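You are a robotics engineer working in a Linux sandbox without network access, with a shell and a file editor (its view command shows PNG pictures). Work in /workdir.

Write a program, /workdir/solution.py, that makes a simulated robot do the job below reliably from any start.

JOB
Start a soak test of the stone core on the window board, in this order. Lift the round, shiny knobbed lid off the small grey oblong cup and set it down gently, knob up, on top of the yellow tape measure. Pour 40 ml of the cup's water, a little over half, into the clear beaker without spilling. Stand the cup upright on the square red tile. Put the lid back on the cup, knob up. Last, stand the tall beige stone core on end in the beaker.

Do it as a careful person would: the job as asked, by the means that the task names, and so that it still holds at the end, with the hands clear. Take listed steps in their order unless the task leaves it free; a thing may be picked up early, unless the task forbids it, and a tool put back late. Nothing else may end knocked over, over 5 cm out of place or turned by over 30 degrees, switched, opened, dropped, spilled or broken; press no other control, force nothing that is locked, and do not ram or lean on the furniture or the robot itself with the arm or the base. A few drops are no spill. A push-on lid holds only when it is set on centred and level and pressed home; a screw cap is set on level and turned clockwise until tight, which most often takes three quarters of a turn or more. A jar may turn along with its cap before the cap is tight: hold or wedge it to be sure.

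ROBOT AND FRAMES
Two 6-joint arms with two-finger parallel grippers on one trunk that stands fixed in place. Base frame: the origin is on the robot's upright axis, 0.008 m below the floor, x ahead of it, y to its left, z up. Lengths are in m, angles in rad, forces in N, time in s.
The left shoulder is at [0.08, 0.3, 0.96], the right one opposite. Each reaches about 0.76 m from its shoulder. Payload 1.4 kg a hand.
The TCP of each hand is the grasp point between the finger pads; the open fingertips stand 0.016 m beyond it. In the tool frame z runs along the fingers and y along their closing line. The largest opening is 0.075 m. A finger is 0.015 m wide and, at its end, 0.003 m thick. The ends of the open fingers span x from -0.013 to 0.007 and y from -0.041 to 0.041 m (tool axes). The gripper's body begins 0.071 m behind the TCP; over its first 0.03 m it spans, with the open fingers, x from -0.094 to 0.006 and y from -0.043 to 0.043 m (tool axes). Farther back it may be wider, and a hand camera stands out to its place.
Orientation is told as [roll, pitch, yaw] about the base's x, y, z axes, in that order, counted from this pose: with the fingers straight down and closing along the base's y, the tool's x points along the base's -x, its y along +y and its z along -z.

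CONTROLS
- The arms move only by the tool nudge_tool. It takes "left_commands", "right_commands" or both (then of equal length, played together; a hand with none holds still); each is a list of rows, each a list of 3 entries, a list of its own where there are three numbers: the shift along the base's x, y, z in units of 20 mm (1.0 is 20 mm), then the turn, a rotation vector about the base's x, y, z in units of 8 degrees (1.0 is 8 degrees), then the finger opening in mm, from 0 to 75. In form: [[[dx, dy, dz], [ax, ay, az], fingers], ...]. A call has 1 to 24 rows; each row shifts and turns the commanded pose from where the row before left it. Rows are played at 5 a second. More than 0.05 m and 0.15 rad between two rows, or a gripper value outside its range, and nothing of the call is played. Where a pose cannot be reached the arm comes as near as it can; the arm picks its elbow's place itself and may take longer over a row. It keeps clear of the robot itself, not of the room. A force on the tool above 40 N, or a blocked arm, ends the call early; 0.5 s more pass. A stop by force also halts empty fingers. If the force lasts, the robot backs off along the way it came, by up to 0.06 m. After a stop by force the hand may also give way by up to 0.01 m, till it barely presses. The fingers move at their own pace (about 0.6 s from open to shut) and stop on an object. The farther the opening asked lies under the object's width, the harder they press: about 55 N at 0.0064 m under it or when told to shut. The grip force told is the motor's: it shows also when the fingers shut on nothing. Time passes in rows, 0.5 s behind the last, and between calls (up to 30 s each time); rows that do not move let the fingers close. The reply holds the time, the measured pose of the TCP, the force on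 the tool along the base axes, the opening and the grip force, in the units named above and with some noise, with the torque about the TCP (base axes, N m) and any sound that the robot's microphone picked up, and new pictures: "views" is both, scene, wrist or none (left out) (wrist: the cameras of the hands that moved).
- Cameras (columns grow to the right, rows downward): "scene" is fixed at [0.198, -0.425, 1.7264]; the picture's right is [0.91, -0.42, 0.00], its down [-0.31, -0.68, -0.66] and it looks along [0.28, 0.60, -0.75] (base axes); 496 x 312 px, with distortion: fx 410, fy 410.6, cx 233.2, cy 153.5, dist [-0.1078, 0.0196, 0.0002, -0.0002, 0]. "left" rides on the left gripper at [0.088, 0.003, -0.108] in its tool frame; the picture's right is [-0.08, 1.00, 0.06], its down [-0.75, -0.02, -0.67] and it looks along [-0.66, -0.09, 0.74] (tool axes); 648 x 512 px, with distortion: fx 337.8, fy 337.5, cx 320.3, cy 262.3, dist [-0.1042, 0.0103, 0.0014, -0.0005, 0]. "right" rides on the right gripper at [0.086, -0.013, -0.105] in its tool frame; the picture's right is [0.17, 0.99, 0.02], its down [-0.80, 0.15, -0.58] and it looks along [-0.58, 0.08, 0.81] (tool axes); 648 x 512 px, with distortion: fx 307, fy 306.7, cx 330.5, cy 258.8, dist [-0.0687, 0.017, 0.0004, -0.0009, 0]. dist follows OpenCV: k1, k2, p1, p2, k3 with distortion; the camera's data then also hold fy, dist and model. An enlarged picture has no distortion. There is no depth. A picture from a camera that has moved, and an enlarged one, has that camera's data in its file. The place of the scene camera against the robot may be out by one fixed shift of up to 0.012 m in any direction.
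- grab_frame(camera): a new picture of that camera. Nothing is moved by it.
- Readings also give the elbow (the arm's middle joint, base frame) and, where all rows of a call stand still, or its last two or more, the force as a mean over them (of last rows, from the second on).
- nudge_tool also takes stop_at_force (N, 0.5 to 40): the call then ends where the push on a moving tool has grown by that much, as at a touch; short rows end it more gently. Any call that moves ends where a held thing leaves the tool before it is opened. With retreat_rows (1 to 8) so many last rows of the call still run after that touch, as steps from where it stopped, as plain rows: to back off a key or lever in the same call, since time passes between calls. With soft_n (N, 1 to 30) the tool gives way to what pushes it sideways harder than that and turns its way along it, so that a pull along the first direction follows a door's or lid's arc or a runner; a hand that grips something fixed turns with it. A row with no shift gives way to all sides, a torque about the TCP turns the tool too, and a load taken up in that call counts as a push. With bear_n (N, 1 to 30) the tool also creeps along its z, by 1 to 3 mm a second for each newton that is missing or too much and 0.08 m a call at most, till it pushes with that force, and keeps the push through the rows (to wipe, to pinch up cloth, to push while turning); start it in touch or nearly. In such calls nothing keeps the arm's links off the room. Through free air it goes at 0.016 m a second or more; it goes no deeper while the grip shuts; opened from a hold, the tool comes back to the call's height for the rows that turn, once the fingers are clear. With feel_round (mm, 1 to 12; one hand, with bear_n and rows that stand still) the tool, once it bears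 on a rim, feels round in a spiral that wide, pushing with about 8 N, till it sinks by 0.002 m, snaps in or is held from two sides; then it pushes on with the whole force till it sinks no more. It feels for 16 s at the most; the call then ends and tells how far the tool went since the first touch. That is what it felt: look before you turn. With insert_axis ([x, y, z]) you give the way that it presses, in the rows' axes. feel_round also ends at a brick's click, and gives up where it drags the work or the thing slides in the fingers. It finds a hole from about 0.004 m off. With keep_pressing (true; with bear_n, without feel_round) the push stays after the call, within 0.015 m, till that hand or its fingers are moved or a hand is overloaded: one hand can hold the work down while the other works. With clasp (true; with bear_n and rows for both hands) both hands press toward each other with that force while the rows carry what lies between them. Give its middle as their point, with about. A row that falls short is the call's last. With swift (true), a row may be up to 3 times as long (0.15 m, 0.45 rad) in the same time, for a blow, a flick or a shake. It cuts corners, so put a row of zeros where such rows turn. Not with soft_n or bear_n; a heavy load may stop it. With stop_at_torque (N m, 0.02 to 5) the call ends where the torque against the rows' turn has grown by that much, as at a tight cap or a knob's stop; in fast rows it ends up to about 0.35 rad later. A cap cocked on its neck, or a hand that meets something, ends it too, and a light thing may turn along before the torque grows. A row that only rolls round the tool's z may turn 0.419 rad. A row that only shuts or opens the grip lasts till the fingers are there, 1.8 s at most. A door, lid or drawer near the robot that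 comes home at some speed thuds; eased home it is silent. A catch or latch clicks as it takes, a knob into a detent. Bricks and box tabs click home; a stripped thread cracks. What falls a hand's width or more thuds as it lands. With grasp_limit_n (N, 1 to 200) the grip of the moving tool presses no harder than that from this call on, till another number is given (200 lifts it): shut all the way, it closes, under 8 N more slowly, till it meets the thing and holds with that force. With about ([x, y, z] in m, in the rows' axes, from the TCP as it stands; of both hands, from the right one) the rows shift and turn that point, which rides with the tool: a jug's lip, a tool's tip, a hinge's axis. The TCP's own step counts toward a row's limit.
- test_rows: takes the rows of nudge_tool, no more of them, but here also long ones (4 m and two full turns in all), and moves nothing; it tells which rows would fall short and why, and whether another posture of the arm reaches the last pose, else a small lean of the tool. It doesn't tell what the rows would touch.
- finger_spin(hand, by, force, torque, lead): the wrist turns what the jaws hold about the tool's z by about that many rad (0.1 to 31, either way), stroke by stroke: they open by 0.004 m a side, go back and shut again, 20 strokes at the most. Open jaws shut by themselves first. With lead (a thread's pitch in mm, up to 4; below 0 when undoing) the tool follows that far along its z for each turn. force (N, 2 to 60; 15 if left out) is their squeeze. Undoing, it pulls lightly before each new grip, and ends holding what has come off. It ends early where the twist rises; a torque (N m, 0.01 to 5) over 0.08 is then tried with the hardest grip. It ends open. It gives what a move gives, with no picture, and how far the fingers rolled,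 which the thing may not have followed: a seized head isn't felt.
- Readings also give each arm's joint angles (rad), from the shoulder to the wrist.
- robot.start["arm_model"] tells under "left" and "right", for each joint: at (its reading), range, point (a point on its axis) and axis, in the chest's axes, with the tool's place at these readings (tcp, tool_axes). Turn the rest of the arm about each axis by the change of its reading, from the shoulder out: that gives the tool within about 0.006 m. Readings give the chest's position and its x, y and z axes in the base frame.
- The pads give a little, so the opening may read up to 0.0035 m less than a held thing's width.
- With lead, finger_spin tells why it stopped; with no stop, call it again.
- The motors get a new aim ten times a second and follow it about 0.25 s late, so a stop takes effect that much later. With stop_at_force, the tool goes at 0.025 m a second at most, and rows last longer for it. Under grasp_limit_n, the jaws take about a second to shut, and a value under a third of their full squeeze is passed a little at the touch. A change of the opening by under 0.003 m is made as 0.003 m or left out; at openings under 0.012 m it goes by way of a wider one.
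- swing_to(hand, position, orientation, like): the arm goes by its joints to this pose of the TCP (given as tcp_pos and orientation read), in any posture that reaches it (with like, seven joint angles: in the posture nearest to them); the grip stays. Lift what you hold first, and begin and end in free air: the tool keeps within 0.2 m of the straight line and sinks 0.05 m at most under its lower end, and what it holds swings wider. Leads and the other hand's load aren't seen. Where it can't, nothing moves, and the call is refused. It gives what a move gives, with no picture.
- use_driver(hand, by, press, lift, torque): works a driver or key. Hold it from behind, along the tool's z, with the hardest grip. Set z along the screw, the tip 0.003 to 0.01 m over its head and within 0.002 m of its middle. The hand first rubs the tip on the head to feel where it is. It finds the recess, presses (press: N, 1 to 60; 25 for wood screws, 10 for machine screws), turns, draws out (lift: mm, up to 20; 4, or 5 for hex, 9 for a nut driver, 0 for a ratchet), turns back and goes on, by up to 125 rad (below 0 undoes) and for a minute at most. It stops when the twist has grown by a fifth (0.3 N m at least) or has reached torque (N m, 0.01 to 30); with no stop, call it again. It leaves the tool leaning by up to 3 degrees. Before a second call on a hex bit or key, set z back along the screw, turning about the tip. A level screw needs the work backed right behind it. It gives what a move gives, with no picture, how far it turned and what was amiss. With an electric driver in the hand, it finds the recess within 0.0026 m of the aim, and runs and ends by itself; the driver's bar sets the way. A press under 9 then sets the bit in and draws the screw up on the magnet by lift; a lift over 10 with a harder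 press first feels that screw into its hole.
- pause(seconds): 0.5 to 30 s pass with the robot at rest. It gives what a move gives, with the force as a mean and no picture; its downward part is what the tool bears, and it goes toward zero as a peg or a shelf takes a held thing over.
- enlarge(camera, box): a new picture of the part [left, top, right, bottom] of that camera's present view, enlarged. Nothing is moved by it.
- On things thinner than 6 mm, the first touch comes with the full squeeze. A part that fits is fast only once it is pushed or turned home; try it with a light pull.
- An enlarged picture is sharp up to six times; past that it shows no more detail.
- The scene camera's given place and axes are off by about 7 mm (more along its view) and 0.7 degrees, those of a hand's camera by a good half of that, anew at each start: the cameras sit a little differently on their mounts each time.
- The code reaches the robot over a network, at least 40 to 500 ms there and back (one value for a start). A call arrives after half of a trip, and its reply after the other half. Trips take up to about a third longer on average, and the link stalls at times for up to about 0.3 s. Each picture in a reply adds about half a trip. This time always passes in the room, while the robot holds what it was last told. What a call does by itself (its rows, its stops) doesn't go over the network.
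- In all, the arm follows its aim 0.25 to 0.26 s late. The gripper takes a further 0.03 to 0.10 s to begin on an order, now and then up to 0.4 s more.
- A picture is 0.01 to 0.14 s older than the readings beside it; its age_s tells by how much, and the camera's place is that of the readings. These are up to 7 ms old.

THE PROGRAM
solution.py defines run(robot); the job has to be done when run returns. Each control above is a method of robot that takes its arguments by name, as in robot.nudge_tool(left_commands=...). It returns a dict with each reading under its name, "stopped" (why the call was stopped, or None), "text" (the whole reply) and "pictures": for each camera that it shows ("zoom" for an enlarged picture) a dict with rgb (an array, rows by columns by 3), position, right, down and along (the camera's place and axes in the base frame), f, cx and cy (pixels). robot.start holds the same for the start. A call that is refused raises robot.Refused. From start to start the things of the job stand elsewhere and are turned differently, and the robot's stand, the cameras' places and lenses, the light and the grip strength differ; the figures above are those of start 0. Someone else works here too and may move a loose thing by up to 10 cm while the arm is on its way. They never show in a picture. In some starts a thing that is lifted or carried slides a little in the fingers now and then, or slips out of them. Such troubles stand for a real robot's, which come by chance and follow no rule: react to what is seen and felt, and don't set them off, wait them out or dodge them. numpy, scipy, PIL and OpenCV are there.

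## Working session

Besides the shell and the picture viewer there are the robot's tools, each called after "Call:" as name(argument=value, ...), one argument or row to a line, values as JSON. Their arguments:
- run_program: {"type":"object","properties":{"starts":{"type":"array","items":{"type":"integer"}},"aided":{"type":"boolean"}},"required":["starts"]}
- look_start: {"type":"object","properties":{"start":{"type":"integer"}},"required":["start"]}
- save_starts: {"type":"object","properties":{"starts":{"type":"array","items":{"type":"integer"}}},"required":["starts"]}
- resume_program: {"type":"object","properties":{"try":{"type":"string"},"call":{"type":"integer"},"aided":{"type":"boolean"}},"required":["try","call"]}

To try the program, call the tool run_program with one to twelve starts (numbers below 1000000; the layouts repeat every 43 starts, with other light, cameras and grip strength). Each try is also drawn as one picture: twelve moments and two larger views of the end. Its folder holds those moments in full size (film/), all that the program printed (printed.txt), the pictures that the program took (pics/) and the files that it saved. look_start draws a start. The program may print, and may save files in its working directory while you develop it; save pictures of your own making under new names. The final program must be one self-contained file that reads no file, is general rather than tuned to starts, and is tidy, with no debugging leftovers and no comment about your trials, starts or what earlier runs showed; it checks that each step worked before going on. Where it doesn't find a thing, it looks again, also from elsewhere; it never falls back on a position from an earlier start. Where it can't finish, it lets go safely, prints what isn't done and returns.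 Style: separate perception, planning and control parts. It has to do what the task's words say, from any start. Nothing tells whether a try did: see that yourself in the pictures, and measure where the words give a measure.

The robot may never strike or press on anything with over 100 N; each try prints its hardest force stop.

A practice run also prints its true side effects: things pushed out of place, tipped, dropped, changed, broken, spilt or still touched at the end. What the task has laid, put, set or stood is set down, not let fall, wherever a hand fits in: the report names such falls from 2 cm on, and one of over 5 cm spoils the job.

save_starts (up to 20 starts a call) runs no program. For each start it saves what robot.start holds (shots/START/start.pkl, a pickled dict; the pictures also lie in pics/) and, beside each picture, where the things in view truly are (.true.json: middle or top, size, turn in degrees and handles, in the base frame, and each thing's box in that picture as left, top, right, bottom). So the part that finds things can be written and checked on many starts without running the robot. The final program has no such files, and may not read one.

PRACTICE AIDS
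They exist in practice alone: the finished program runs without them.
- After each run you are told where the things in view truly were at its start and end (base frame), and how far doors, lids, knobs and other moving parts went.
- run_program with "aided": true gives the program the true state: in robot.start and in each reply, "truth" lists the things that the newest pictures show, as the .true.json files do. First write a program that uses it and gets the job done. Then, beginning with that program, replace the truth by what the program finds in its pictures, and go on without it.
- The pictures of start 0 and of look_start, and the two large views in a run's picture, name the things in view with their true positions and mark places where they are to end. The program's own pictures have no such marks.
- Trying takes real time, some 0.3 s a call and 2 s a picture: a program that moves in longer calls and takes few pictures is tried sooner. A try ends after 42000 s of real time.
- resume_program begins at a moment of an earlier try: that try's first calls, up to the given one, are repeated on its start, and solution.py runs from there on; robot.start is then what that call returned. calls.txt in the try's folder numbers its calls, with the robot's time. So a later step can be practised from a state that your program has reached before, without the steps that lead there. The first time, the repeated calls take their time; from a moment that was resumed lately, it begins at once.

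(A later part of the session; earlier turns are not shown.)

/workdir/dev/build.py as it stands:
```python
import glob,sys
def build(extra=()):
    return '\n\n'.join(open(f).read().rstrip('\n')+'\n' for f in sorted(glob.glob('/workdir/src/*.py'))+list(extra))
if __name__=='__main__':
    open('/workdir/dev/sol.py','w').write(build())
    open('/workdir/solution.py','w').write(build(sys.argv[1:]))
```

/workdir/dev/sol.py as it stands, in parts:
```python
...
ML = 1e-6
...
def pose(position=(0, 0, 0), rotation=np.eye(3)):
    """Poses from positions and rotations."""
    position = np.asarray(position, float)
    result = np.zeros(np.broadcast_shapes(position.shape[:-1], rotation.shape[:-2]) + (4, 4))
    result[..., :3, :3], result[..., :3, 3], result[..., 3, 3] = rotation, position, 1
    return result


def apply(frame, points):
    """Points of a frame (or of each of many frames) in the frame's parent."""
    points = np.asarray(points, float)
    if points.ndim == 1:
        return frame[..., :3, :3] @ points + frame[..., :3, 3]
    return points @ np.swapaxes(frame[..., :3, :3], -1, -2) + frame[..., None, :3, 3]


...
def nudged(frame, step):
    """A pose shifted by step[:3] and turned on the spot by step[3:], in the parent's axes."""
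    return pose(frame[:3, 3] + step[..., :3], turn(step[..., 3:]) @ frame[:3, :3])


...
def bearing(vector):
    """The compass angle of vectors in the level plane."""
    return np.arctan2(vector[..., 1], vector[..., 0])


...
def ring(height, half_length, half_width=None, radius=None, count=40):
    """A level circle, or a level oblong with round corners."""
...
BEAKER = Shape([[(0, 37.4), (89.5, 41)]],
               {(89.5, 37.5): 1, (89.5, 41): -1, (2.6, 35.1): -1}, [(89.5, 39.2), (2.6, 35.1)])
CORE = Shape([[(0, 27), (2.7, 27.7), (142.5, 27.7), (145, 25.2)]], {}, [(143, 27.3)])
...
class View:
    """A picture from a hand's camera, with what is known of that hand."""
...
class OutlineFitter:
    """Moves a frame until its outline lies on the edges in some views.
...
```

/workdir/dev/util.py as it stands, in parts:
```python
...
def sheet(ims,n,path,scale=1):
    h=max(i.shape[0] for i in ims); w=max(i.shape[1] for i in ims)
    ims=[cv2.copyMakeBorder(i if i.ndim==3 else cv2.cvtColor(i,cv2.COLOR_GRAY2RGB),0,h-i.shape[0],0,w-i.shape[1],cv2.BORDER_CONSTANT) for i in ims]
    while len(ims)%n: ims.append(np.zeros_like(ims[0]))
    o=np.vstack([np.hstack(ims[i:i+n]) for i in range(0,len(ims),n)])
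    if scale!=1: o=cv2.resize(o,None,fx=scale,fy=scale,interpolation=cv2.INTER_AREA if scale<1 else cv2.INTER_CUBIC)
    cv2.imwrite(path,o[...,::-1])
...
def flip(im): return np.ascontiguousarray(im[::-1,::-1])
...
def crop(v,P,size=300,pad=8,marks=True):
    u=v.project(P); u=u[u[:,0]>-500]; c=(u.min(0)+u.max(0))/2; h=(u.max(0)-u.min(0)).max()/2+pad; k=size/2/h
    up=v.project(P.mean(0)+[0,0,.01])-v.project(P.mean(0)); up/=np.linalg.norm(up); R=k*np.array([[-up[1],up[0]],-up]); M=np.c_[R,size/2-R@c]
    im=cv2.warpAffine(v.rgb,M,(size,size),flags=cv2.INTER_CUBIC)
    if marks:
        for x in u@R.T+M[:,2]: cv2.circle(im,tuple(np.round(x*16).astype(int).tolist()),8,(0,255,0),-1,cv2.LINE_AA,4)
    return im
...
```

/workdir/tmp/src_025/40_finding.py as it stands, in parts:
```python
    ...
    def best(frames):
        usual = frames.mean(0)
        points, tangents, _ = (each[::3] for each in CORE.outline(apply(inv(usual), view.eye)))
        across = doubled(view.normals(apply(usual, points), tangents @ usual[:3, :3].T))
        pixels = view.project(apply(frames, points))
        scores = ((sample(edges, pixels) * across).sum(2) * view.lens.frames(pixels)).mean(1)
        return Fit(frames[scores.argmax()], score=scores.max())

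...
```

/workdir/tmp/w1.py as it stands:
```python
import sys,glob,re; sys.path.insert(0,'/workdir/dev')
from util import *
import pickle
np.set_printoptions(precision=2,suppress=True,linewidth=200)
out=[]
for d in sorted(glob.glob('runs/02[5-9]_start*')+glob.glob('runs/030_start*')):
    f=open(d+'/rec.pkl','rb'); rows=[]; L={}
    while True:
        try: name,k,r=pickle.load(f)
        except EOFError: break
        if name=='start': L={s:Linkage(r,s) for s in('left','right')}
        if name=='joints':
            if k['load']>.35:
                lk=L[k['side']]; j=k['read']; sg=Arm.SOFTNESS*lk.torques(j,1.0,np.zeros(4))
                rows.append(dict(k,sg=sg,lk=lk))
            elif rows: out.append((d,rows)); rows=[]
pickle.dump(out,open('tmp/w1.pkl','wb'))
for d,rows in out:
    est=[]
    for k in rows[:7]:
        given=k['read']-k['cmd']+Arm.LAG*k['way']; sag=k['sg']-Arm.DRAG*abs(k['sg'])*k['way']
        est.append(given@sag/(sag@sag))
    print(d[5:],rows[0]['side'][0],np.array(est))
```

```bash
cd /workdir; sed -i 's/^import pickle/import pickle\nfrom sol import */' tmp/w1.py; OMP_NUM_THREADS=1 python3 tmp/w1.py
```

```text
025_start113 l [0.7  0.72 0.7  0.72 0.7  0.7  0.74]
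025_start174 l [0.62 0.75 0.73 0.74 0.74 0.75 0.76]
025_start175 l [0.57 0.68 0.72 0.71 0.65 0.66 0.63]
025_start177 l [0.71 0.75 0.71 0.7  0.72 0.71 0.69]
025_start181 l [0.66 0.8  0.68 0.67 0.73 0.72 0.73]
025_start197 l [0.64 0.66 0.69 0.69 0.67 0.73 0.74]
025_start199 l [0.65 0.69 0.7  0.7  0.73 0.71 0.68]
026_start172 l [0.65 0.75 0.78 0.7  0.76 0.76 0.72]
026_start176 l [0.73 0.76 0.78 0.79 0.82 0.76 0.8 ]
026_start178 r [0.63 0.77 0.72 0.76 0.75]
026_start178 l [0.68 0.77 0.75 0.72 0.74 0.75 0.72]
026_start179 l [0.71]
026_start179 l [0.68 0.7  0.75 0.75 0.7  0.72 0.72]
026_start180 l [0.63 0.72 0.7  0.72 0.72 0.75 0.72]
026_start182 l [0.65 0.72 0.74 0.69 0.69 0.67 0.75]
026_start183 r [0.68 0.71 0.69 0.71 0.71]
026_start183 l [0.66 0.71 0.7  0.68 0.71 0.71 0.69]
027_start173 l [0.73 0.72]
027_start173 l [0.69 0.73 0.71 0.71 0.68 0.69 0.75]
027_start182 l [0.62 0.67 0.65 0.72 0.72 0.7  0.68]
027_start184 l [0.68 0.71 0.72 0.72 0.73 0.75 0.71]
027_start185 l [0.73 0.69 0.72 0.74 0.68]
027_start185 l [0.66 0.75 0.73 0.73 0.74 0.76 0.71]
027_start186 l [0.69 0.79 0.72 0.8  0.78 0.74 0.77]
027_start187 l [0.61 0.72 0.71 0.72 0.67 0.68 0.7 ]
027_start188 l [0.67 0.74 0.73 0.78 0.67 0.73 0.71]
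027_start189 l [0.68 0.81 0.78 0.68 0.75 0.69 0.75]
028_start190 l [0.61 0.75]
028_start190 l [0.69 0.73 0.71 0.7  0.71 0.73 0.72]
028_start191 l [0.64 0.71 0.69 0.65 0.63 0.65 0.66]
028_start192 l [0.67 0.79]
028_start192 l [0.69 0.72 0.78 0.69 0.75 0.72 0.74]
028_start193 l [0.75 0.78 0.79 0.79 0.76 0.77 0.82]
028_start194 l [0.64 0.79 0.77 0.72 0.74 0.74 0.79]
028_start195 l [0.63 0.73 0.76 0.72 0.72 0.71 0.71]
028_start196 l [0.63 0.76 0.76 0.67 0.7  0.7  0.76]
028_start198 l [0.63 0.68 0.67]
029_start200 l [0.75 0.74 0.79 0.7  0.72 0.71 0.74]
029_start201 r [0.62 0.74 0.69 0.66 0.69 0.72 0.71]
029_start202 l [0.81 0.79 0.7  0.75 0.7  0.74 0.75]
029_start204 l [0.63 0.73 0.76 0.73 0.68 0.69 0.71]
029_start215 l [0.71 0.77 0.79 0.72 0.74 0.77 0.72]
029_start216 l [0.62 0.71 0.71 0.68 0.69 0.73 0.68]
029_start217 l [0.66 0.73 0.73 0.71 0.71 0.71 0.73]
030_start243 l [0.65 0.75 0.8  0.68 0.72 0.67 0.76]
030_start244 r [0.67 0.71 0.7  0.65 0.71 0.72 0.71]
030_start258 l [0.67 0.77 0.74 0.76 0.73 0.76 0.82]
030_start259 l [0.71 0.73 0.71 0.73 0.68 0.69 0.74]
030_start261 l [0.62 0.64 0.59 0.66 0.65 0.67 0.64]
030_start263 l [0.71 0.61 0.66 0.69 0.6  0.65 0.67]
030_start264 r [0.66 0.71 0.71 0.75 0.71]
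030_start264 l [0.71 0.75 0.74 0.78 0.77 0.75 0.72]
030_start266 l [0.71 0.75 0.71 0.76 0.76 0.77 0.73]
```

```bash
cd /workdir; python3 dev/build.py; tail -3 solution.py; md5sum solution.py; cp solution.py tmp/solution_031.py
```

```text
def run(robot):
    Job(robot).run()
b0bdf469739b43400b2e0945224cf65d  solution.py
```

Call:
run_program(
  starts=[33,34,35,36,37],
)

```text
start 33: the program ran to its end; ended at 230 s after 140 calls; force stops 0; side effects: none; picture: runs/031_start33/film.png
truly, at the start (base frame, m): plug middle [0.541, -0.013, 0.961], turned -40.0 degrees; tape measure middle [0.429, 0.059, 0.899], turned 94.0 degrees; gauging cup middle [0.541, -0.013, 0.91], turned -40.0 degrees; test beaker middle [0.565, 0.135, 0.918], turned 146.0 degrees; lifted quarry tile middle [0.547, 0.308, 0.883], turned -138.0 degrees; stone core middle [0.497, -0.121, 0.945], turned 157.0 degrees; yellow card middle [0.394, -0.153, 0.874], its own corners [[0.372, -0.123, 0.873], [0.367, -0.178, 0.873], [0.416, -0.183, 0.873], [0.422, -0.128, 0.873]], 100% lying open; scrap of red barrier tape middle [0.487, -0.216, 0.878], its own corners [[0.407, -0.202, 0.873], [0.415, -0.253, 0.877], [0.566, -0.231, 0.875], [0.559, -0.182, 0.873]], 81% lying open; tape measure hook middle [0.426, 0.099, 0.885], slid to -0.0 (shut 0.0, open 0.069); laser level middle [0.564, 0.6, 0.993], turned -110.0 degrees
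truly, at the end (base frame, m): plug middle [0.554, 0.31, 0.981], turned -10.0 degrees; tape measure middle [0.43, 0.059, 0.899], turned 94.0 degrees; gauging cup middle [0.553, 0.308, 0.93], turned 0.0 degrees; test beaker middle [0.565, 0.135, 0.918], turned 146.0 degrees; lifted quarry tile middle [0.547, 0.308, 0.883], turned -138.0 degrees; stone core middle [0.57, 0.134, 0.949], turned -172.0 degrees; laser level middle [0.564, 0.6, 0.993], turned -110.0 degrees; yellow card middle [0.394, -0.153, 0.874], its own corners [[0.372, -0.123, 0.873], [0.367, -0.178, 0.873], [0.416, -0.183, 0.873], [0.422, -0.128, 0.873]], 100% lying open; scrap of red barrier tape middle [0.487, -0.216, 0.878], its own corners [[0.407, -0.202, 0.873], [0.415, -0.253, 0.877], [0.566, -0.231, 0.875], [0.559, -0.182, 0.873]], 81% lying open; tape measure hook middle [0.427, 0.098, 0.885], slid to -0.0 (shut 0.0, open 0.069)
truly, parts that move: tape measure hook slides from 0 (shut) to 69 (open) mm: -0 at the start, -0 to -0 on the way, -0 at the end; laser level head turns from 0 (shut) to 360 (open) degrees: 0 at the start, 0 to 0 on the way, 0 at the end; laser level power button slides from 0 (shut) to 3 (open) mm: -0 at the start, -0 to -0 on the way, -0 at the end; front window right casement turns from 0 (shut) to 75 (open) degrees: 0 at the start, 0 to 0 on the way, 0 at the end
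Done: find the things
Done: set the lid on the tape measure
Poured 44.7 ml of 70.6 ml.
Done: pour 40 ml into the beaker and stand the cup on the tile
Done: put the lid back on the cup
Done: stand the core in the beaker
Done: check that all still stands in its place

start 34: the program ran to its end; ended at 246 s after 158 calls; force stops 0; side effects: none; picture: runs/031_start34/film.png
truly, at the start (base frame, m): plug middle [0.513, 0.043, 0.961], turned 25.0 degrees; tape measure middle [0.48, 0.135, 0.9], turned -177.0 degrees; gauging cup middle [0.513, 0.043, 0.91], turned 25.0 degrees; test beaker middle [0.527, 0.23, 0.918], turned 65.0 degrees; lifted quarry tile middle [0.435, 0.385, 0.883], turned 93.0 degrees; stone core middle [0.533, -0.041, 0.945], turned 118.0 degrees; yellow card middle [0.384, -0.125, 0.874], its own corners [[0.358, -0.099, 0.873], [0.36, -0.154, 0.873], [0.41, -0.152, 0.873], [0.408, -0.097, 0.873]], 100% lying open; scrap of red barrier tape middle [0.484, -0.174, 0.878], its own corners [[0.404, -0.172, 0.873], [0.418, -0.221, 0.877], [0.565, -0.178, 0.875], [0.551, -0.13, 0.873]], 81% lying open; tape measure hook middle [0.438, 0.132, 0.886], slid to -0.0 (shut 0.0, open 0.074); laser level middle [0.444, 0.645, 0.993], turned -102.0 degrees; laser level head middle [0.449, 0.644, 1.028], turned to 0.0 degrees (shut 0.0, open 360.0)
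truly, at the end (base frame, m): plug middle [0.434, 0.385, 0.981], turned 36.0 degrees; tape measure middle [0.48, 0.135, 0.9], turned -177.0 degrees; gauging cup middle [0.435, 0.385, 0.93], turned 9.0 degrees; test beaker middle [0.527, 0.23, 0.918], turned 65.0 degrees; lifted quarry tile middle [0.435, 0.385, 0.883], turned 93.0 degrees; stone core middle [0.532, 0.229, 0.949], turned 138.0 degrees; laser level head middle [0.449, 0.644, 1.028], turned to 0.0 degrees (shut 0.0, open 360.0); laser level middle [0.444, 0.645, 0.993], turned -102.0 degrees; tape measure hook middle [0.438, 0.132, 0.886], slid to -0.0 (shut 0.0, open 0.074); offcut of red cord middle [0.423, 0.742, 0.878]; yellow card middle [0.384, -0.125, 0.874], its own corners [[0.358, -0.099, 0.873], [0.36, -0.154, 0.873], [0.41, -0.152, 0.873], [0.408, -0.097, 0.873]], 100% lying open; scrap of red barrier tape middle [0.484, -0.174, 0.878], its own corners [[0.404, -0.172, 0.873], [0.418, -0.221, 0.877], [0.565, -0.178, 0.875], [0.551, -0.13, 0.873]], 81% lying open
truly, parts that move: tape measure hook slides from 0 (shut) to 74 (open) mm: -0 at the start, -0 to -0 on the way, -0 at the end; laser level head turns from 0 (shut) to 360 (open) degrees: 0 at the start, 0 to 0 on the way, 0 at the end; laser level power button slides from 0 (shut) to 3 (open) mm: -0 at the start, -0 to -0 on the way, -0 at the end; front window right casement turns from 0 (shut) to 75 (open) degrees: 0 at the start, 0 to 0 on the way, 0 at the end
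Done: find the things
Done: set the lid on the tape measure
Poured 40.4 ml of 72.1 ml.
Done: pour 40 ml into the beaker and stand the cup on the tile
Done: put the lid back on the cup
Done: stand the core in the beaker
Done: check that all still stands in its place

start 35: the program ran to its end; ended at 275 s after 188 calls; force stops 0; side effects: none; picture: runs/031_start35/film.png
truly, at the start (base frame, m): plug middle [0.483, 0.148, 0.963], turned -171.0 degrees; tape measure middle [0.337, 0.245, 0.901], turned 83.0 degrees; gauging cup middle [0.474, 0.136, 0.912], turned -112.0 degrees; test beaker middle [0.46, 0.281, 0.919], turned -6.0 degrees; lifted quarry tile middle [0.393, 0.41, 0.884], turned -142.0 degrees; stone core middle [0.559, 0.029, 0.947], turned -1.0 degrees; tape measure hook middle [0.342, 0.286, 0.887], slid to -0.0 (shut 0.0, open 0.073); laser level head middle [0.401, 0.694, 1.029], turned to 0.0 degrees (shut 0.0, open 360.0); laser level middle [0.396, 0.695, 0.995], turned -99.0 degrees; yellow card middle [0.378, -0.077, 0.875], its own corners [[0.35, -0.052, 0.874], [0.355, -0.107, 0.874], [0.405, -0.102, 0.874], [0.4, -0.047, 0.875]], 100% lying open; scrap of red barrier tape middle [0.48, -0.121, 0.88], its own corners [[0.4, -0.122, 0.874], [0.417, -0.17, 0.878], [0.561, -0.12, 0.877], [0.545, -0.073, 0.874]], 81% lying open
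truly, at the end (base frame, m): plug middle [0.395, 0.407, 0.983], turned -130.0 degrees; tape measure middle [0.337, 0.245, 0.901], turned 83.0 degrees; gauging cup middle [0.395, 0.408, 0.932], turned -160.0 degrees; test beaker middle [0.46, 0.281, 0.919], turned -6.0 degrees; lifted quarry tile middle [0.393, 0.41, 0.884], turned -142.0 degrees; stone core middle [0.463, 0.283, 0.951], turned -12.0 degrees; laser level head middle [0.401, 0.694, 1.029], turned to 0.0 degrees (shut 0.0, open 360.0); laser level middle [0.396, 0.695, 0.995], turned -99.0 degrees
truly, parts that move: tape measure hook slides from 0 (shut) to 73 (open) mm: -0 at the start, -0 to -0 on the way, -0 at the end; laser level head turns from 0 (shut) to 360 (open) degrees: 0 at the start, 0 to 0 on the way, 0 at the end; front window right casement turns from 0 (shut) to 75 (open) degrees: 0 at the start, 0 to 0 on the way, 0 at the end
Done: find the things
Done: set the lid on the tape measure
Trouble: the cup slid in the fingers
Poured 40.3 ml of 70.6 ml.
Done: pour 40 ml into the beaker and stand the cup on the tile
Done: put the lid back on the cup
Trouble: the left arm stopped: stopped in row 5 (left hand): the held thing left the tool; the commanded pose is now the measured one
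Done: stand the core in the beaker
Done: check that all still stands in its place

start 36: the program ran to its end; ended at 271 s after 180 calls; force stops 0; side effects: none; picture: runs/031_start36/film.png
truly, at the start (base frame, m): plug middle [0.533, -0.019, 0.946], turned -99.0 degrees; tape measure middle [0.404, 0.073, 0.885], turned -9.0 degrees; gauging cup middle [0.533, -0.019, 0.895], turned -99.0 degrees; test beaker middle [0.537, 0.152, 0.902], turned -50.0 degrees; lifted quarry tile middle [0.527, 0.351, 0.867], turned 121.0 degrees; stone core middle [0.483, -0.124, 0.93], turned -98.0 degrees; scrap of red barrier tape middle [0.488, -0.203, 0.863], its own corners [[0.409, -0.191, 0.857], [0.417, -0.241, 0.861], [0.568, -0.217, 0.86], [0.56, -0.167, 0.857]], 81% lying open; laser level middle [0.549, 0.614, 0.978], turned -109.0 degrees
truly, at the end (base frame, m): plug middle [0.528, 0.351, 0.966], turned -62.0 degrees; tape measure middle [0.405, 0.073, 0.885], turned -9.0 degrees; gauging cup middle [0.528, 0.351, 0.915], turned -170.0 degrees; test beaker middle [0.537, 0.152, 0.902], turned -50.0 degrees; lifted quarry tile middle [0.527, 0.351, 0.867], turned 121.0 degrees; stone core middle [0.541, 0.151, 0.934], turned -79.0 degrees; laser level middle [0.549, 0.614, 0.978], turned -109.0 degrees; yellow card middle [0.395, -0.142, 0.858], its own corners [[0.372, -0.113, 0.857], [0.368, -0.168, 0.857], [0.418, -0.172, 0.857], [0.422, -0.117, 0.858]], 100% lying open; scrap of red barrier tape middle [0.488, -0.203, 0.863], its own corners [[0.409, -0.191, 0.857], [0.417, -0.241, 0.861], [0.568, -0.217, 0.86], [0.56, -0.167, 0.857]], 81% lying open
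truly, parts that move: laser level head turns from 0 (shut) to 360 (open) degrees: 0 at the start, 0 to 0 on the way, 0 at the end; laser level power button slides from 0 (shut) to 3 (open) mm: -0 at the start, -0 to -0 on the way, -0 at the end; tape measure hook slides from 0 (shut) to 74 (open) mm: -0 at the start, -0 to -0 on the way, -0 at the end; front window right casement turns from 0 (shut) to 75 (open) degrees: 0 at the start, 0 to 0 on the way, 0 at the end
Done: find the things
Done: set the lid on the tape measure
Poured 41.1 ml of 70.6 ml.
Done: pour 40 ml into the beaker and stand the cup on the tile
Done: put the lid back on the cup
Done: stand the core in the beaker
Done: check that all still stands in its place

start 37: the program ran to its end; ended at 198 s after 139 calls; force stops 0; side effects: none; picture: runs/031_start37/film.png
truly, at the start (base frame, m): plug middle [0.613, 0.074, 0.961], turned 179.0 degrees; tape measure middle [0.495, 0.171, 0.898], turned 48.0 degrees; gauging cup middle [0.613, 0.074, 0.91], turned 179.0 degrees; test beaker middle [0.597, 0.211, 0.917], turned -144.0 degrees; lifted quarry tile middle [0.56, 0.358, 0.882], turned -176.0 degrees; stone core middle [0.55, -0.041, 0.945], turned -86.0 degrees; yellow card middle [0.49, -0.09, 0.873], its own corners [[0.462, -0.065, 0.872], [0.468, -0.12, 0.872], [0.518, -0.114, 0.872], [0.512, -0.06, 0.873]], 100% lying open; scrap of red barrier tape middle [0.593, -0.132, 0.878], its own corners [[0.513, -0.135, 0.872], [0.531, -0.183, 0.876], [0.674, -0.13, 0.875], [0.657, -0.083, 0.872]], 81% lying open; laser level middle [0.5, 0.683, 0.993], turned -98.0 degrees
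truly, at the end (base frame, m): plug middle [0.559, 0.358, 0.981], turned -161.0 degrees; tape measure middle [0.495, 0.171, 0.898], turned 48.0 degrees; gauging cup middle [0.559, 0.357, 0.93], turned -170.0 degrees; test beaker middle [0.597, 0.211, 0.917], turned -144.0 degrees; lifted quarry tile middle [0.56, 0.358, 0.882], turned -176.0 degrees; stone core middle [0.601, 0.211, 0.949], turned -59.0 degrees; laser level middle [0.5, 0.683, 0.993], turned -98.0 degrees
truly, parts that move: tape measure hook slides from 0 (shut) to 69 (open) mm: -0 at the start, -0 to -0 on the way, -0 at the end; front window right casement turns from 0 (shut) to 75 (open) degrees: 0 at the start, 0 to 0 on the way, 0 at the end
Done: find the things
Done: set the lid on the tape measure
Poured 39.6 ml of 71.3 ml.
Done: pour 40 ml into the beaker and stand the cup on the tile
Done: put the lid back on the cup
Done: stand the core in the beaker
Done: check that all still stands in its place
```

```bash
cd /workdir; cat tmp/i5.py tmp/s1.py; ls runs/031_start33 runs/031_start33/pics | head -100 | tr '\n' ' '; ls runs/031_start33/film; cat runs/031_start33/pics/$(ls runs/031_start33/pics | grep json | tail -1)
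```

```text
import sys; sys.path.insert(0,'/workdir/dev')
from util import *; from sol import *
best={}
for name,S,u in samples(sys.argv[1]):
    v=u['view']; b=S.beaker
    if norm(S.core.foot-b.foot)<.015 and not u['held']:
        P=apply(b.pose,ring(.02,.04)); sh=v.sees(P).mean(); d=norm(v.eye-b.foot)
        if sh>.6 and (name not in best or d<best[name][0]): best[name]=(d,v,b,u['n'])
ims=[]
def level(V):
    return brentq(lambda h:np.pi*h*((.0351+.0135*h)**2-.0277**2)-V,0,.08)+.0026
for name,(d,v,b,n) in best.items():
    a=bearing(v.eye-b.foot)+np.r_[np.linspace(-.15,.15,8),np.linspace(1,1.2,5),np.linspace(-1,-1.2,5)]
    P=np.vstack([b.foot+np.c_[.036*np.cos(a),.036*np.sin(a),0*a+level(V*ML)] for V in(0,30,40,50)]+[b.foot+ring(.03,.04,count=4)])
    im=crop(v,P,520,14); cv2.putText(im,'%s %d'%(name,n),(3,20),0,.7,(255,255,0),2); ims.append(im)
sheet(ims,3,'tmp/a.png')
"""dump seat() and update() samples by replaying runs with their own code: tmp/ups{n}_{s}.pkl"""
import sys,types,importlib; sys.path.insert(0,'/workdir/dev')
from util import *
from copy import deepcopy,copy
cv2.setNumThreads(1)
n=int(sys.argv[1])
for s in eval(sys.argv[2]):
    src=open(f'runs/{n:03d}_start{s}/solution.py').read(); sol=types.ModuleType('sol'); sys.modules['sol']=sol
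    exec(src.split('import pickle as _pk')[0],sol.__dict__)
    if 'def _dry' in src: exec('def _dry'+src.split('def _dry')[1],sol.__dict__)
    sol._say=lambda *a:None; sol.print=lambda *a:None
    st=sol.seat; up=sol.Scene.update; ups=[]; G=[None]
    def seat_(v,t,g):
        r=st(v,t,g); G[0]=(g,r); return r
    def update(self,v,held=None):
        state=lambda:{t.name:(t.pose.copy(),t.missing) for t in self.things}
        before=state(); r=up(self,v,held); w=copy(v); w.__dict__.pop('tones',None)
        ups.append(dict(n=R.n,view=deepcopy(w),held=held and held.name,grip=held and G[0],before=before,after=state(),truth=deepcopy(R.truth))); return r
    sol.seat=seat_; sol.Scene.update=update; R=Replay(n,s); J=sol.Job(R)
    try: J.run()
    except (StopIteration,AssertionError) as e: print('ended',repr(e))
    print(s,R.n,len(ups)); pickle.dump((J.scene.board,J.scene.tape.shape.size,ups),open(f'tmp/ups{n}_{s}.pkl','wb'))
runs/031_start33: calls.txt film film.png pics printed.txt solution.py  runs/031_start33/pics: 000_left.json 000_left.png 000_right.json 000_right.png 000_scene.json 000_scene.png 007_left.json 007_left.png 010_left.json 010_left.png 012_left.json 012_left.png 015_left.json 015_left.png 017_left.json 017_left.png 020_left.json 020_left.png 022_left.json 022_left.png 025_left.json 025_left.png 028_left.json 028_left.png 030_left.json 030_left.png 035_left.json 035_left.png 037_left.json 037_left.png 040_left.json 040_left.png 043_left.json 043_left.png 049_left.json 049_left.png 052_left.json 052_left.png 053_zoom.json 053_zoom.png 056_left.json 056_left.png 058_left.json 058_left.png 068_left.json 068_left.png 070_left.json 070_left.png 073_left.json 073_left.png 077_left.json 077_left.png 083_left.json 083_left.png 086_left.json 086_left.png 096_left.json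 096_left.png 098_left.json 098_left.png 099_zoom.json 099_zoom.png 102_left.json 102_left.png 104_left.json 104_left.png 109_left.json 109_left.png 111_left.json 111_left.png 113_left.json 113_left.png 117_left.json 117_left.png 126_left.json 126_left.png 128_left.json 128_left.png 131_left.json 131_left.png 136_left.json 136_left.png 139_left.json 139_left.png 141_left.json 141_left.png 145_left.json 145_left.png 150_left.json 150_left.png 157_left.json 00_0s.png
01_19s.png
02_33s.png
03_64s.png
04_82s.png
05_94s.png
06_115s.png
07_129s.png
08_153s.png
09_180s.png
10_201s.png
11_230s.png
{"position": [0.344, 0.2051, 1.0152], "right": [0.0446, 0.9973, 0.0596], "down": [-0.06, -0.0568, 0.9966], "along": [0.9972, -0.0481, 0.0573], "f": 316.9, "cx": 325.3, "cy": 265.3, "fy": 316.9, "dist": [-0.0709, 0.0262, 0.0022, 0.0007, 0], "model": "radial", "age_s": 0.034}
```

View /workdir/runs/031_start33/film.png

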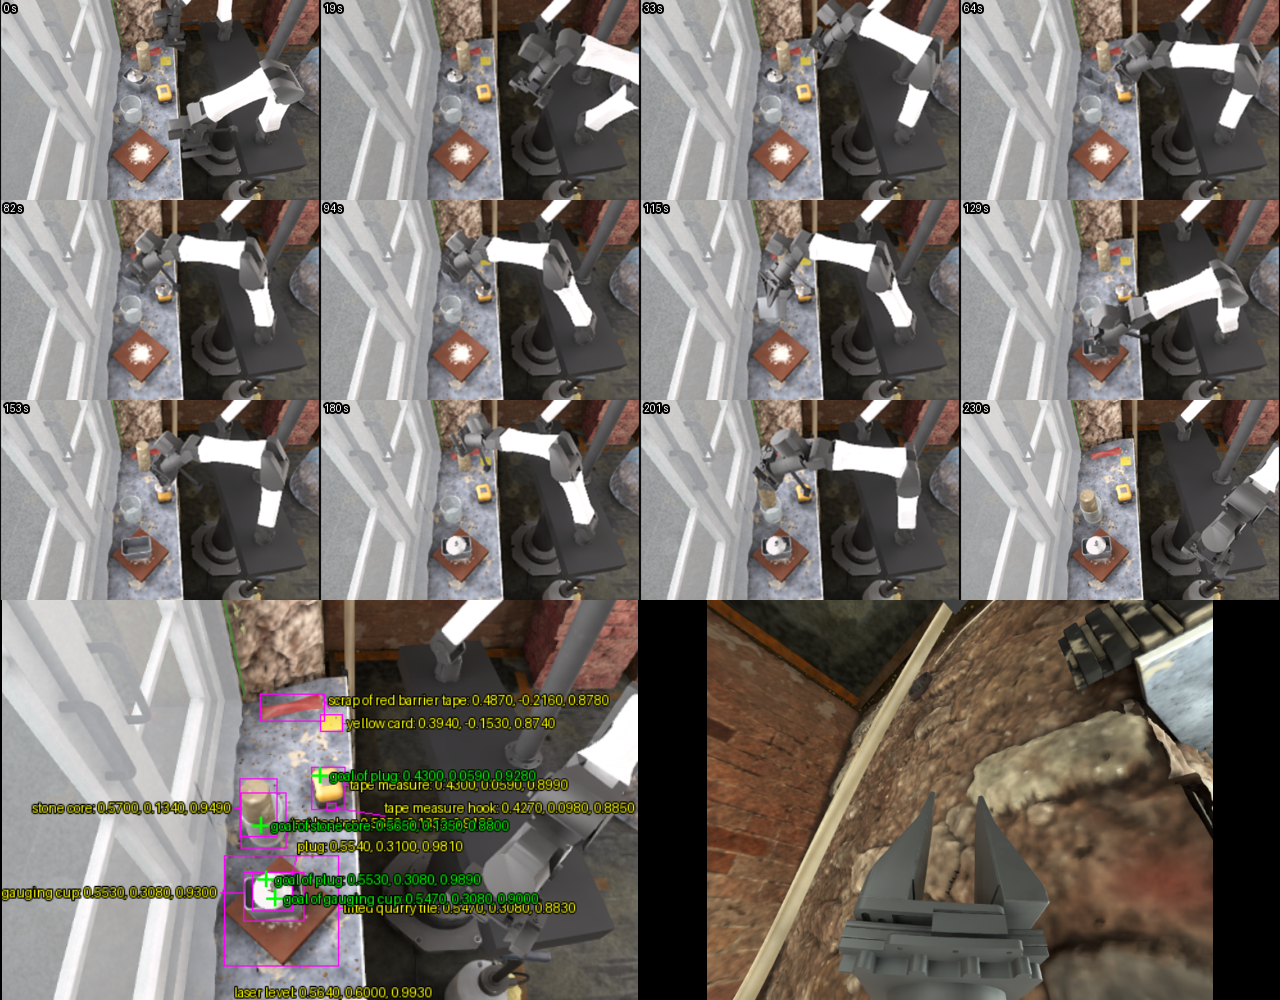

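View /workdir/runs/031_start35/film.png

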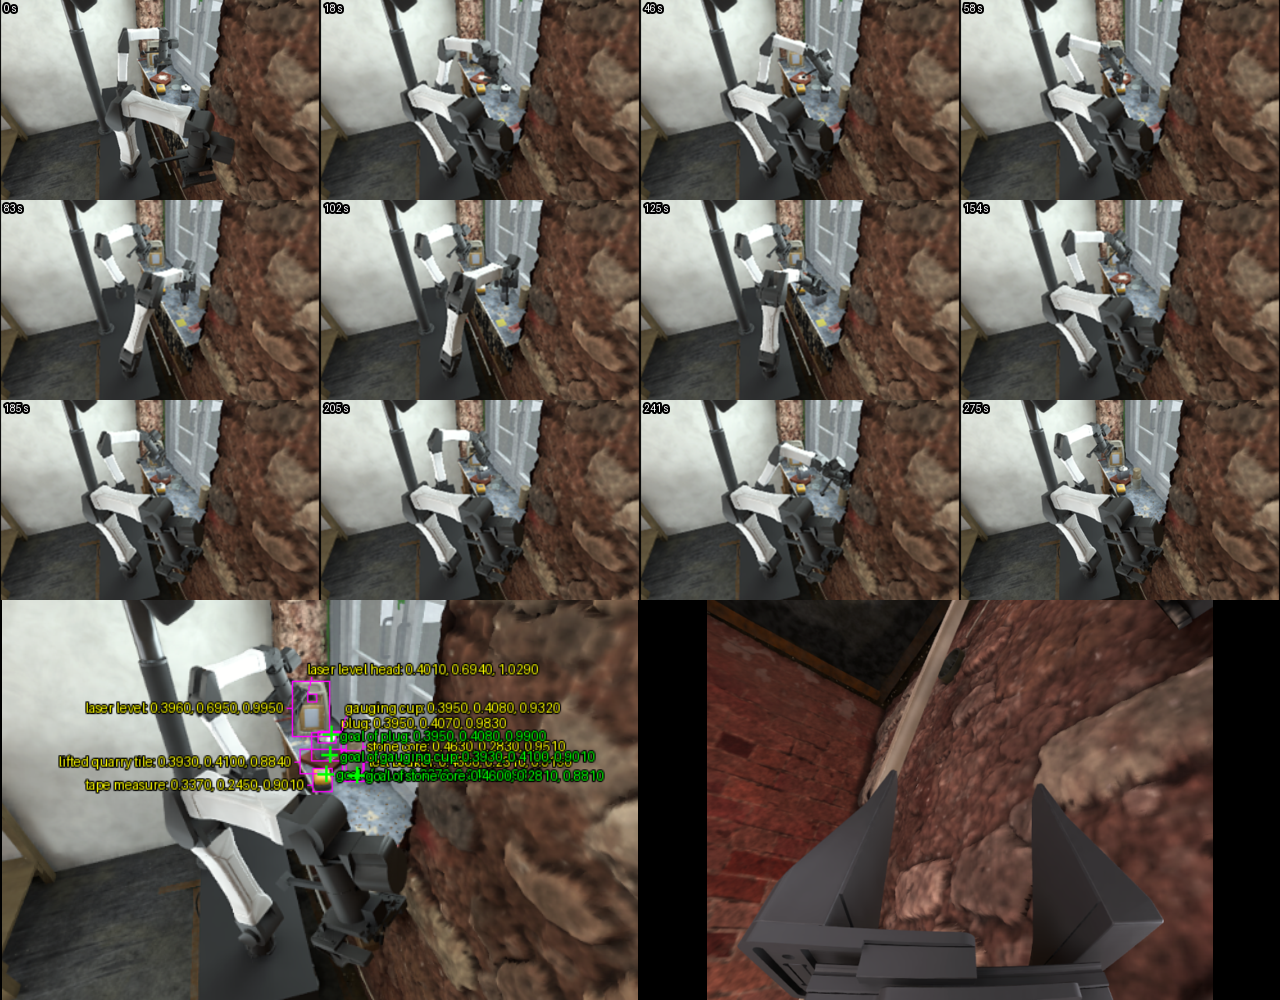

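```bash
cd /workdir; grep -n -A10 "def crop" dev/util.py; cat > tmp/lv.py <<'E'
"""beaker level in plain runs: lv.py n '{start:(beaker xyz, core xy)}' -> tmp/a.png"""
import sys,glob,json,types; sys.path.insert(0,'/workdir/dev')
from util import *; from sol import *
n=int(sys.argv[1]); T=eval(sys.argv[2]); ims=[]
def level(V): return brentq(lambda h:np.pi*h*((.0351+.0135*h)**2-.0277**2)-V,0,.08)+.0026
class E:
    def correct(s,cam,post): return cam,pose([9,9,9])
for s,(bx,by,bz,cx,cy) in T.items():
    foot=np.array([bx,by,bz-.0447]); off=np.array([cx-bx,cy-by,.003]); best=None
    def outline(eye):
        a,b=BEAKER.outline(eye),CORE.outline(eye-off)
        return np.r_[a[0],b[0]+off],np.r_[a[1],b[1]],np.r_[a[2],b[2]]
    for f in sorted(glob.glob(f'runs/{n:03d}_start{s}/pics/*t.json'))[-2:]:
        p=json.load(open(f)); p['rgb']=cv2.imread(f[:-4]+'png')[...,::-1].copy()
        v=View(p,E(),types.SimpleNamespace(opening=.07))
        fr=np.diag([.004,.004,.004,.01,.01,.01]); fr[3:,:3]=np.cross(fr[3:,3:],foot-v.eye)
        F=OutlineFitter(outline,[v],fr,None); rng=np.random.default_rng(1)
        fit=max((F.fit(nudged(pose(foot),np.r_[0,0,0,3.5*rng.standard_normal(3)]@fr)) for _ in range(40)),key=lambda x:x.score)
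        q=fit.score*fit.shown/norm(v.eye-foot)
        if best is None or q>best[0]: best=q,v,fit,f
    _,v,fit,f=best; e=apply(inv(fit.pose),v.eye); print(s,f[-14:],'score %.2f shown %.2f'%(fit.score,fit.shown))
    a=bearing(e)+np.r_[np.linspace(-.15,.15,8),np.linspace(1,1.2,5),np.linspace(-1,-1.2,5)]
    P=apply(fit.pose,np.vstack([np.c_[.036*np.cos(a),.036*np.sin(a),0*a+level(V*ML)] for V in(0,30,40,50)]+[ring(.03,.04,count=4)]))
    im=crop(v,P,520,14); cv2.putText(im,str(s),(3,20),0,.7,(255,255,0),2); ims.append(im)
sheet(ims,3,'tmp/a.png')
E
OMP_NUM_THREADS=1 python3 tmp/lv.py 31 '{33:(.565,.135,.918,.57,.134),34:(.527,.23,.918,.532,.229),35:(.46,.281,.919,.463,.283),36:(.537,.152,.902,.541,.151),37:(.597,.211,.917,.601,.211)}'
```

```text
73:def crop(v,P,size=300,pad=8,marks=True):
74-    u=v.project(P); u=u[u[:,0]>-500]; c=(u.min(0)+u.max(0))/2; h=(u.max(0)-u.min(0)).max()/2+pad; k=size/2/h
75-    up=v.project(P.mean(0)+[0,0,.01])-v.project(P.mean(0)); up/=np.linalg.norm(up); R=k*np.array([[-up[1],up[0]],-up]); M=np.c_[R,size/2-R@c]
76-    im=cv2.warpAffine(v.rgb,M,(size,size),flags=cv2.INTER_CUBIC)
77-    if marks:
78-        for x in u@R.T+M[:,2]: cv2.circle(im,tuple(np.round(x*16).astype(int).tolist()),8,(0,255,0),-1,cv2.LINE_AA,4)
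79-    return im
80-def true_scene(s):
81-    import sol,types
82-    T=truth(s%43); B=sol.Board.__new__(sol.Board); B.height=T['gauging cup']['foot_top_z'][0]
83-    c=np.array([t['centre'] for n,t in T.items() if n.startswith('scrap')] or [t['centre'] for n,t in T.items() if n.startswith('yello')])[0]; l=np.array(T['laser level']['centre']) if 'laser level' in T else c+[0,.82,0]; loc=np.array([.143,.105,0] if any(n.startswith('scrap') for n in T) else [.045,.159,0])
33 /164_left.json score 0.51 shown 0.91
34 /184_left.json score 0.54 shown 0.92
35 /215_left.json score 0.43 shown 0.94
36 /207_left.json score 0.49 shown 0.91
37 /161_left.json score 0.46 shown 1.00
```

View /workdir/tmp/a.png

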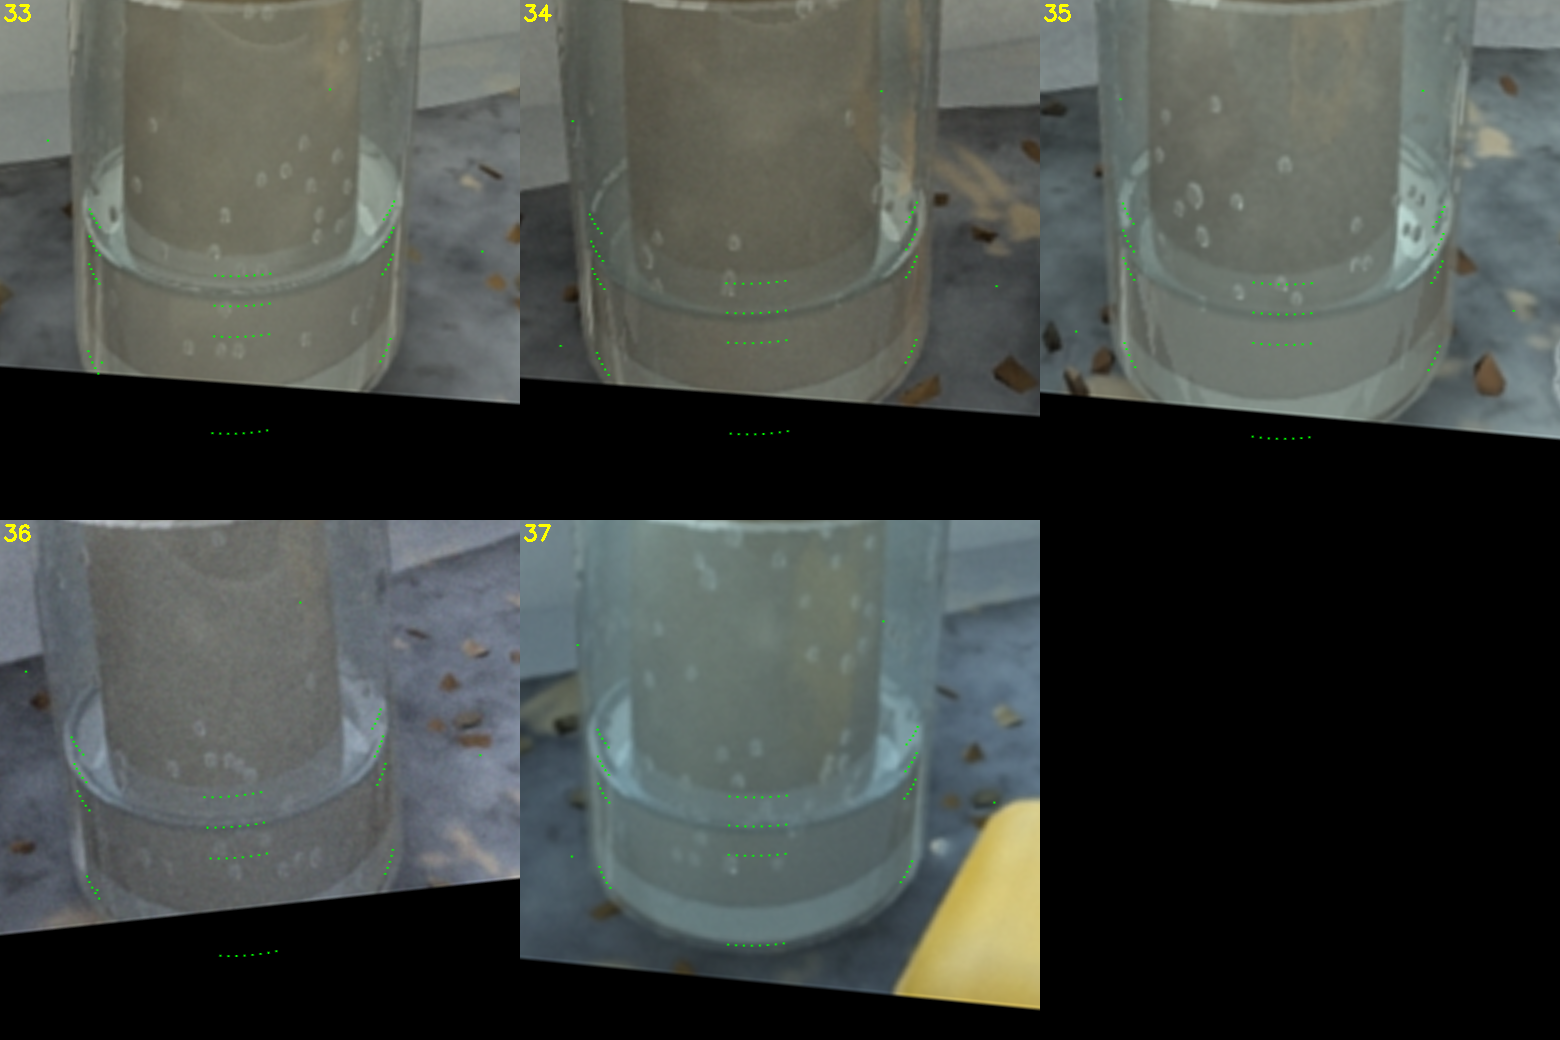

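```bash
cd /workdir; sed -n 44,80p runs/031_start33/calls.txt | cut -c1-150; grep -n -B6 -A3 "left the tool" runs/031_start35/calls.txt | cut -c1-200; cat tmp/p1.py; python3 - <<'E'
import sys,glob; sys.path.insert(0,'/workdir/dev')
from util import *
ims=[]
for f in ['053_zoom','068_left','070_left','073_left','077_left','083_left','086_left','099_zoom']:
    im=cv2.resize(flip(cv2.imread(f'runs/031_start33/pics/{f}.png')[...,::-1].copy()),(648,512)); cv2.putText(im,f,(5,25),0,.8,(255,255,0),2); ims.append(im)
sheet(ims,4,'tmp/a.png',.7)
E
```

```text
44 82.4 s nudge_tool
45 82.7 s grab_frame
46 85.4 s nudge_tool
47 85.6 s grab_frame
48 86.8 s nudge_tool
49 87.8 s nudge_tool
50 88.8 s nudge_tool
51 89.7 s nudge_tool
52 91.2 s nudge_tool
53 92.3 s nudge_tool
54 94.1 s nudge_tool
55 94.3 s grab_frame
56 97.8 s nudge_tool
57 98.0 s grab_frame
58 102.6 s nudge_tool
59 102.8 s grab_frame
60 105.4 s nudge_tool
61 108.3 s nudge_tool
62 108.6 s grab_frame
63 114.5 s nudge_tool
64 117.9 s nudge_tool
65 122.3 s nudge_tool
66 122.6 s grab_frame
67 125.9 s nudge_tool
68 127.5 s nudge_tool
69 127.7 s grab_frame
70 129.0 s nudge_tool
71 129.9 s nudge_tool
72 131.7 s nudge_tool
73 132.6 s nudge_tool
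74 133.7 s nudge_tool
75 136.0 s nudge_tool
76 137.8 s nudge_tool
77 138.1 s grab_frame
78 140.8 s nudge_tool
79 141.1 s grab_frame
80 141.7 s enlarge
import sys,pickle,glob; sys.path.insert(0,'/workdir/dev')
from util import *; from sol import *
import re
np.set_printoptions(precision=1,suppress=True,linewidth=200)
for d in sorted(sum([glob.glob('runs/%03d_*'%n) for n in eval(sys.argv[1])],[])):
    L=open(d+'/trace.txt').read().split('\n'); W=[l.split()[-1] for l in L if '== water' in l]
    for i,l in enumerate(L):
        if re.search(r'mv . 24 ',l) and any('pour' in x for x in L[i-22:i]) and any(re.search(r'tilt [45]\d',x) for x in L[i-8:i]):
            T=[x for x in L[i-8:i] if 'vs truth' in x][-1]; t=lambda x:int(re.search(r' (\d+)s\]',x).group(1))
            print(d[5:],W,re.search(r'tilt \S+',T).group(0),'dt',t(l)-t(L[i-1]),'settles',sum('mv' in x for x in L[L.index(T):i]),'before',[x for x in L[:i] if ' mv ' in x][-1].split('err')[1][:-10],'after',l.split('err')[1][:-10])
```

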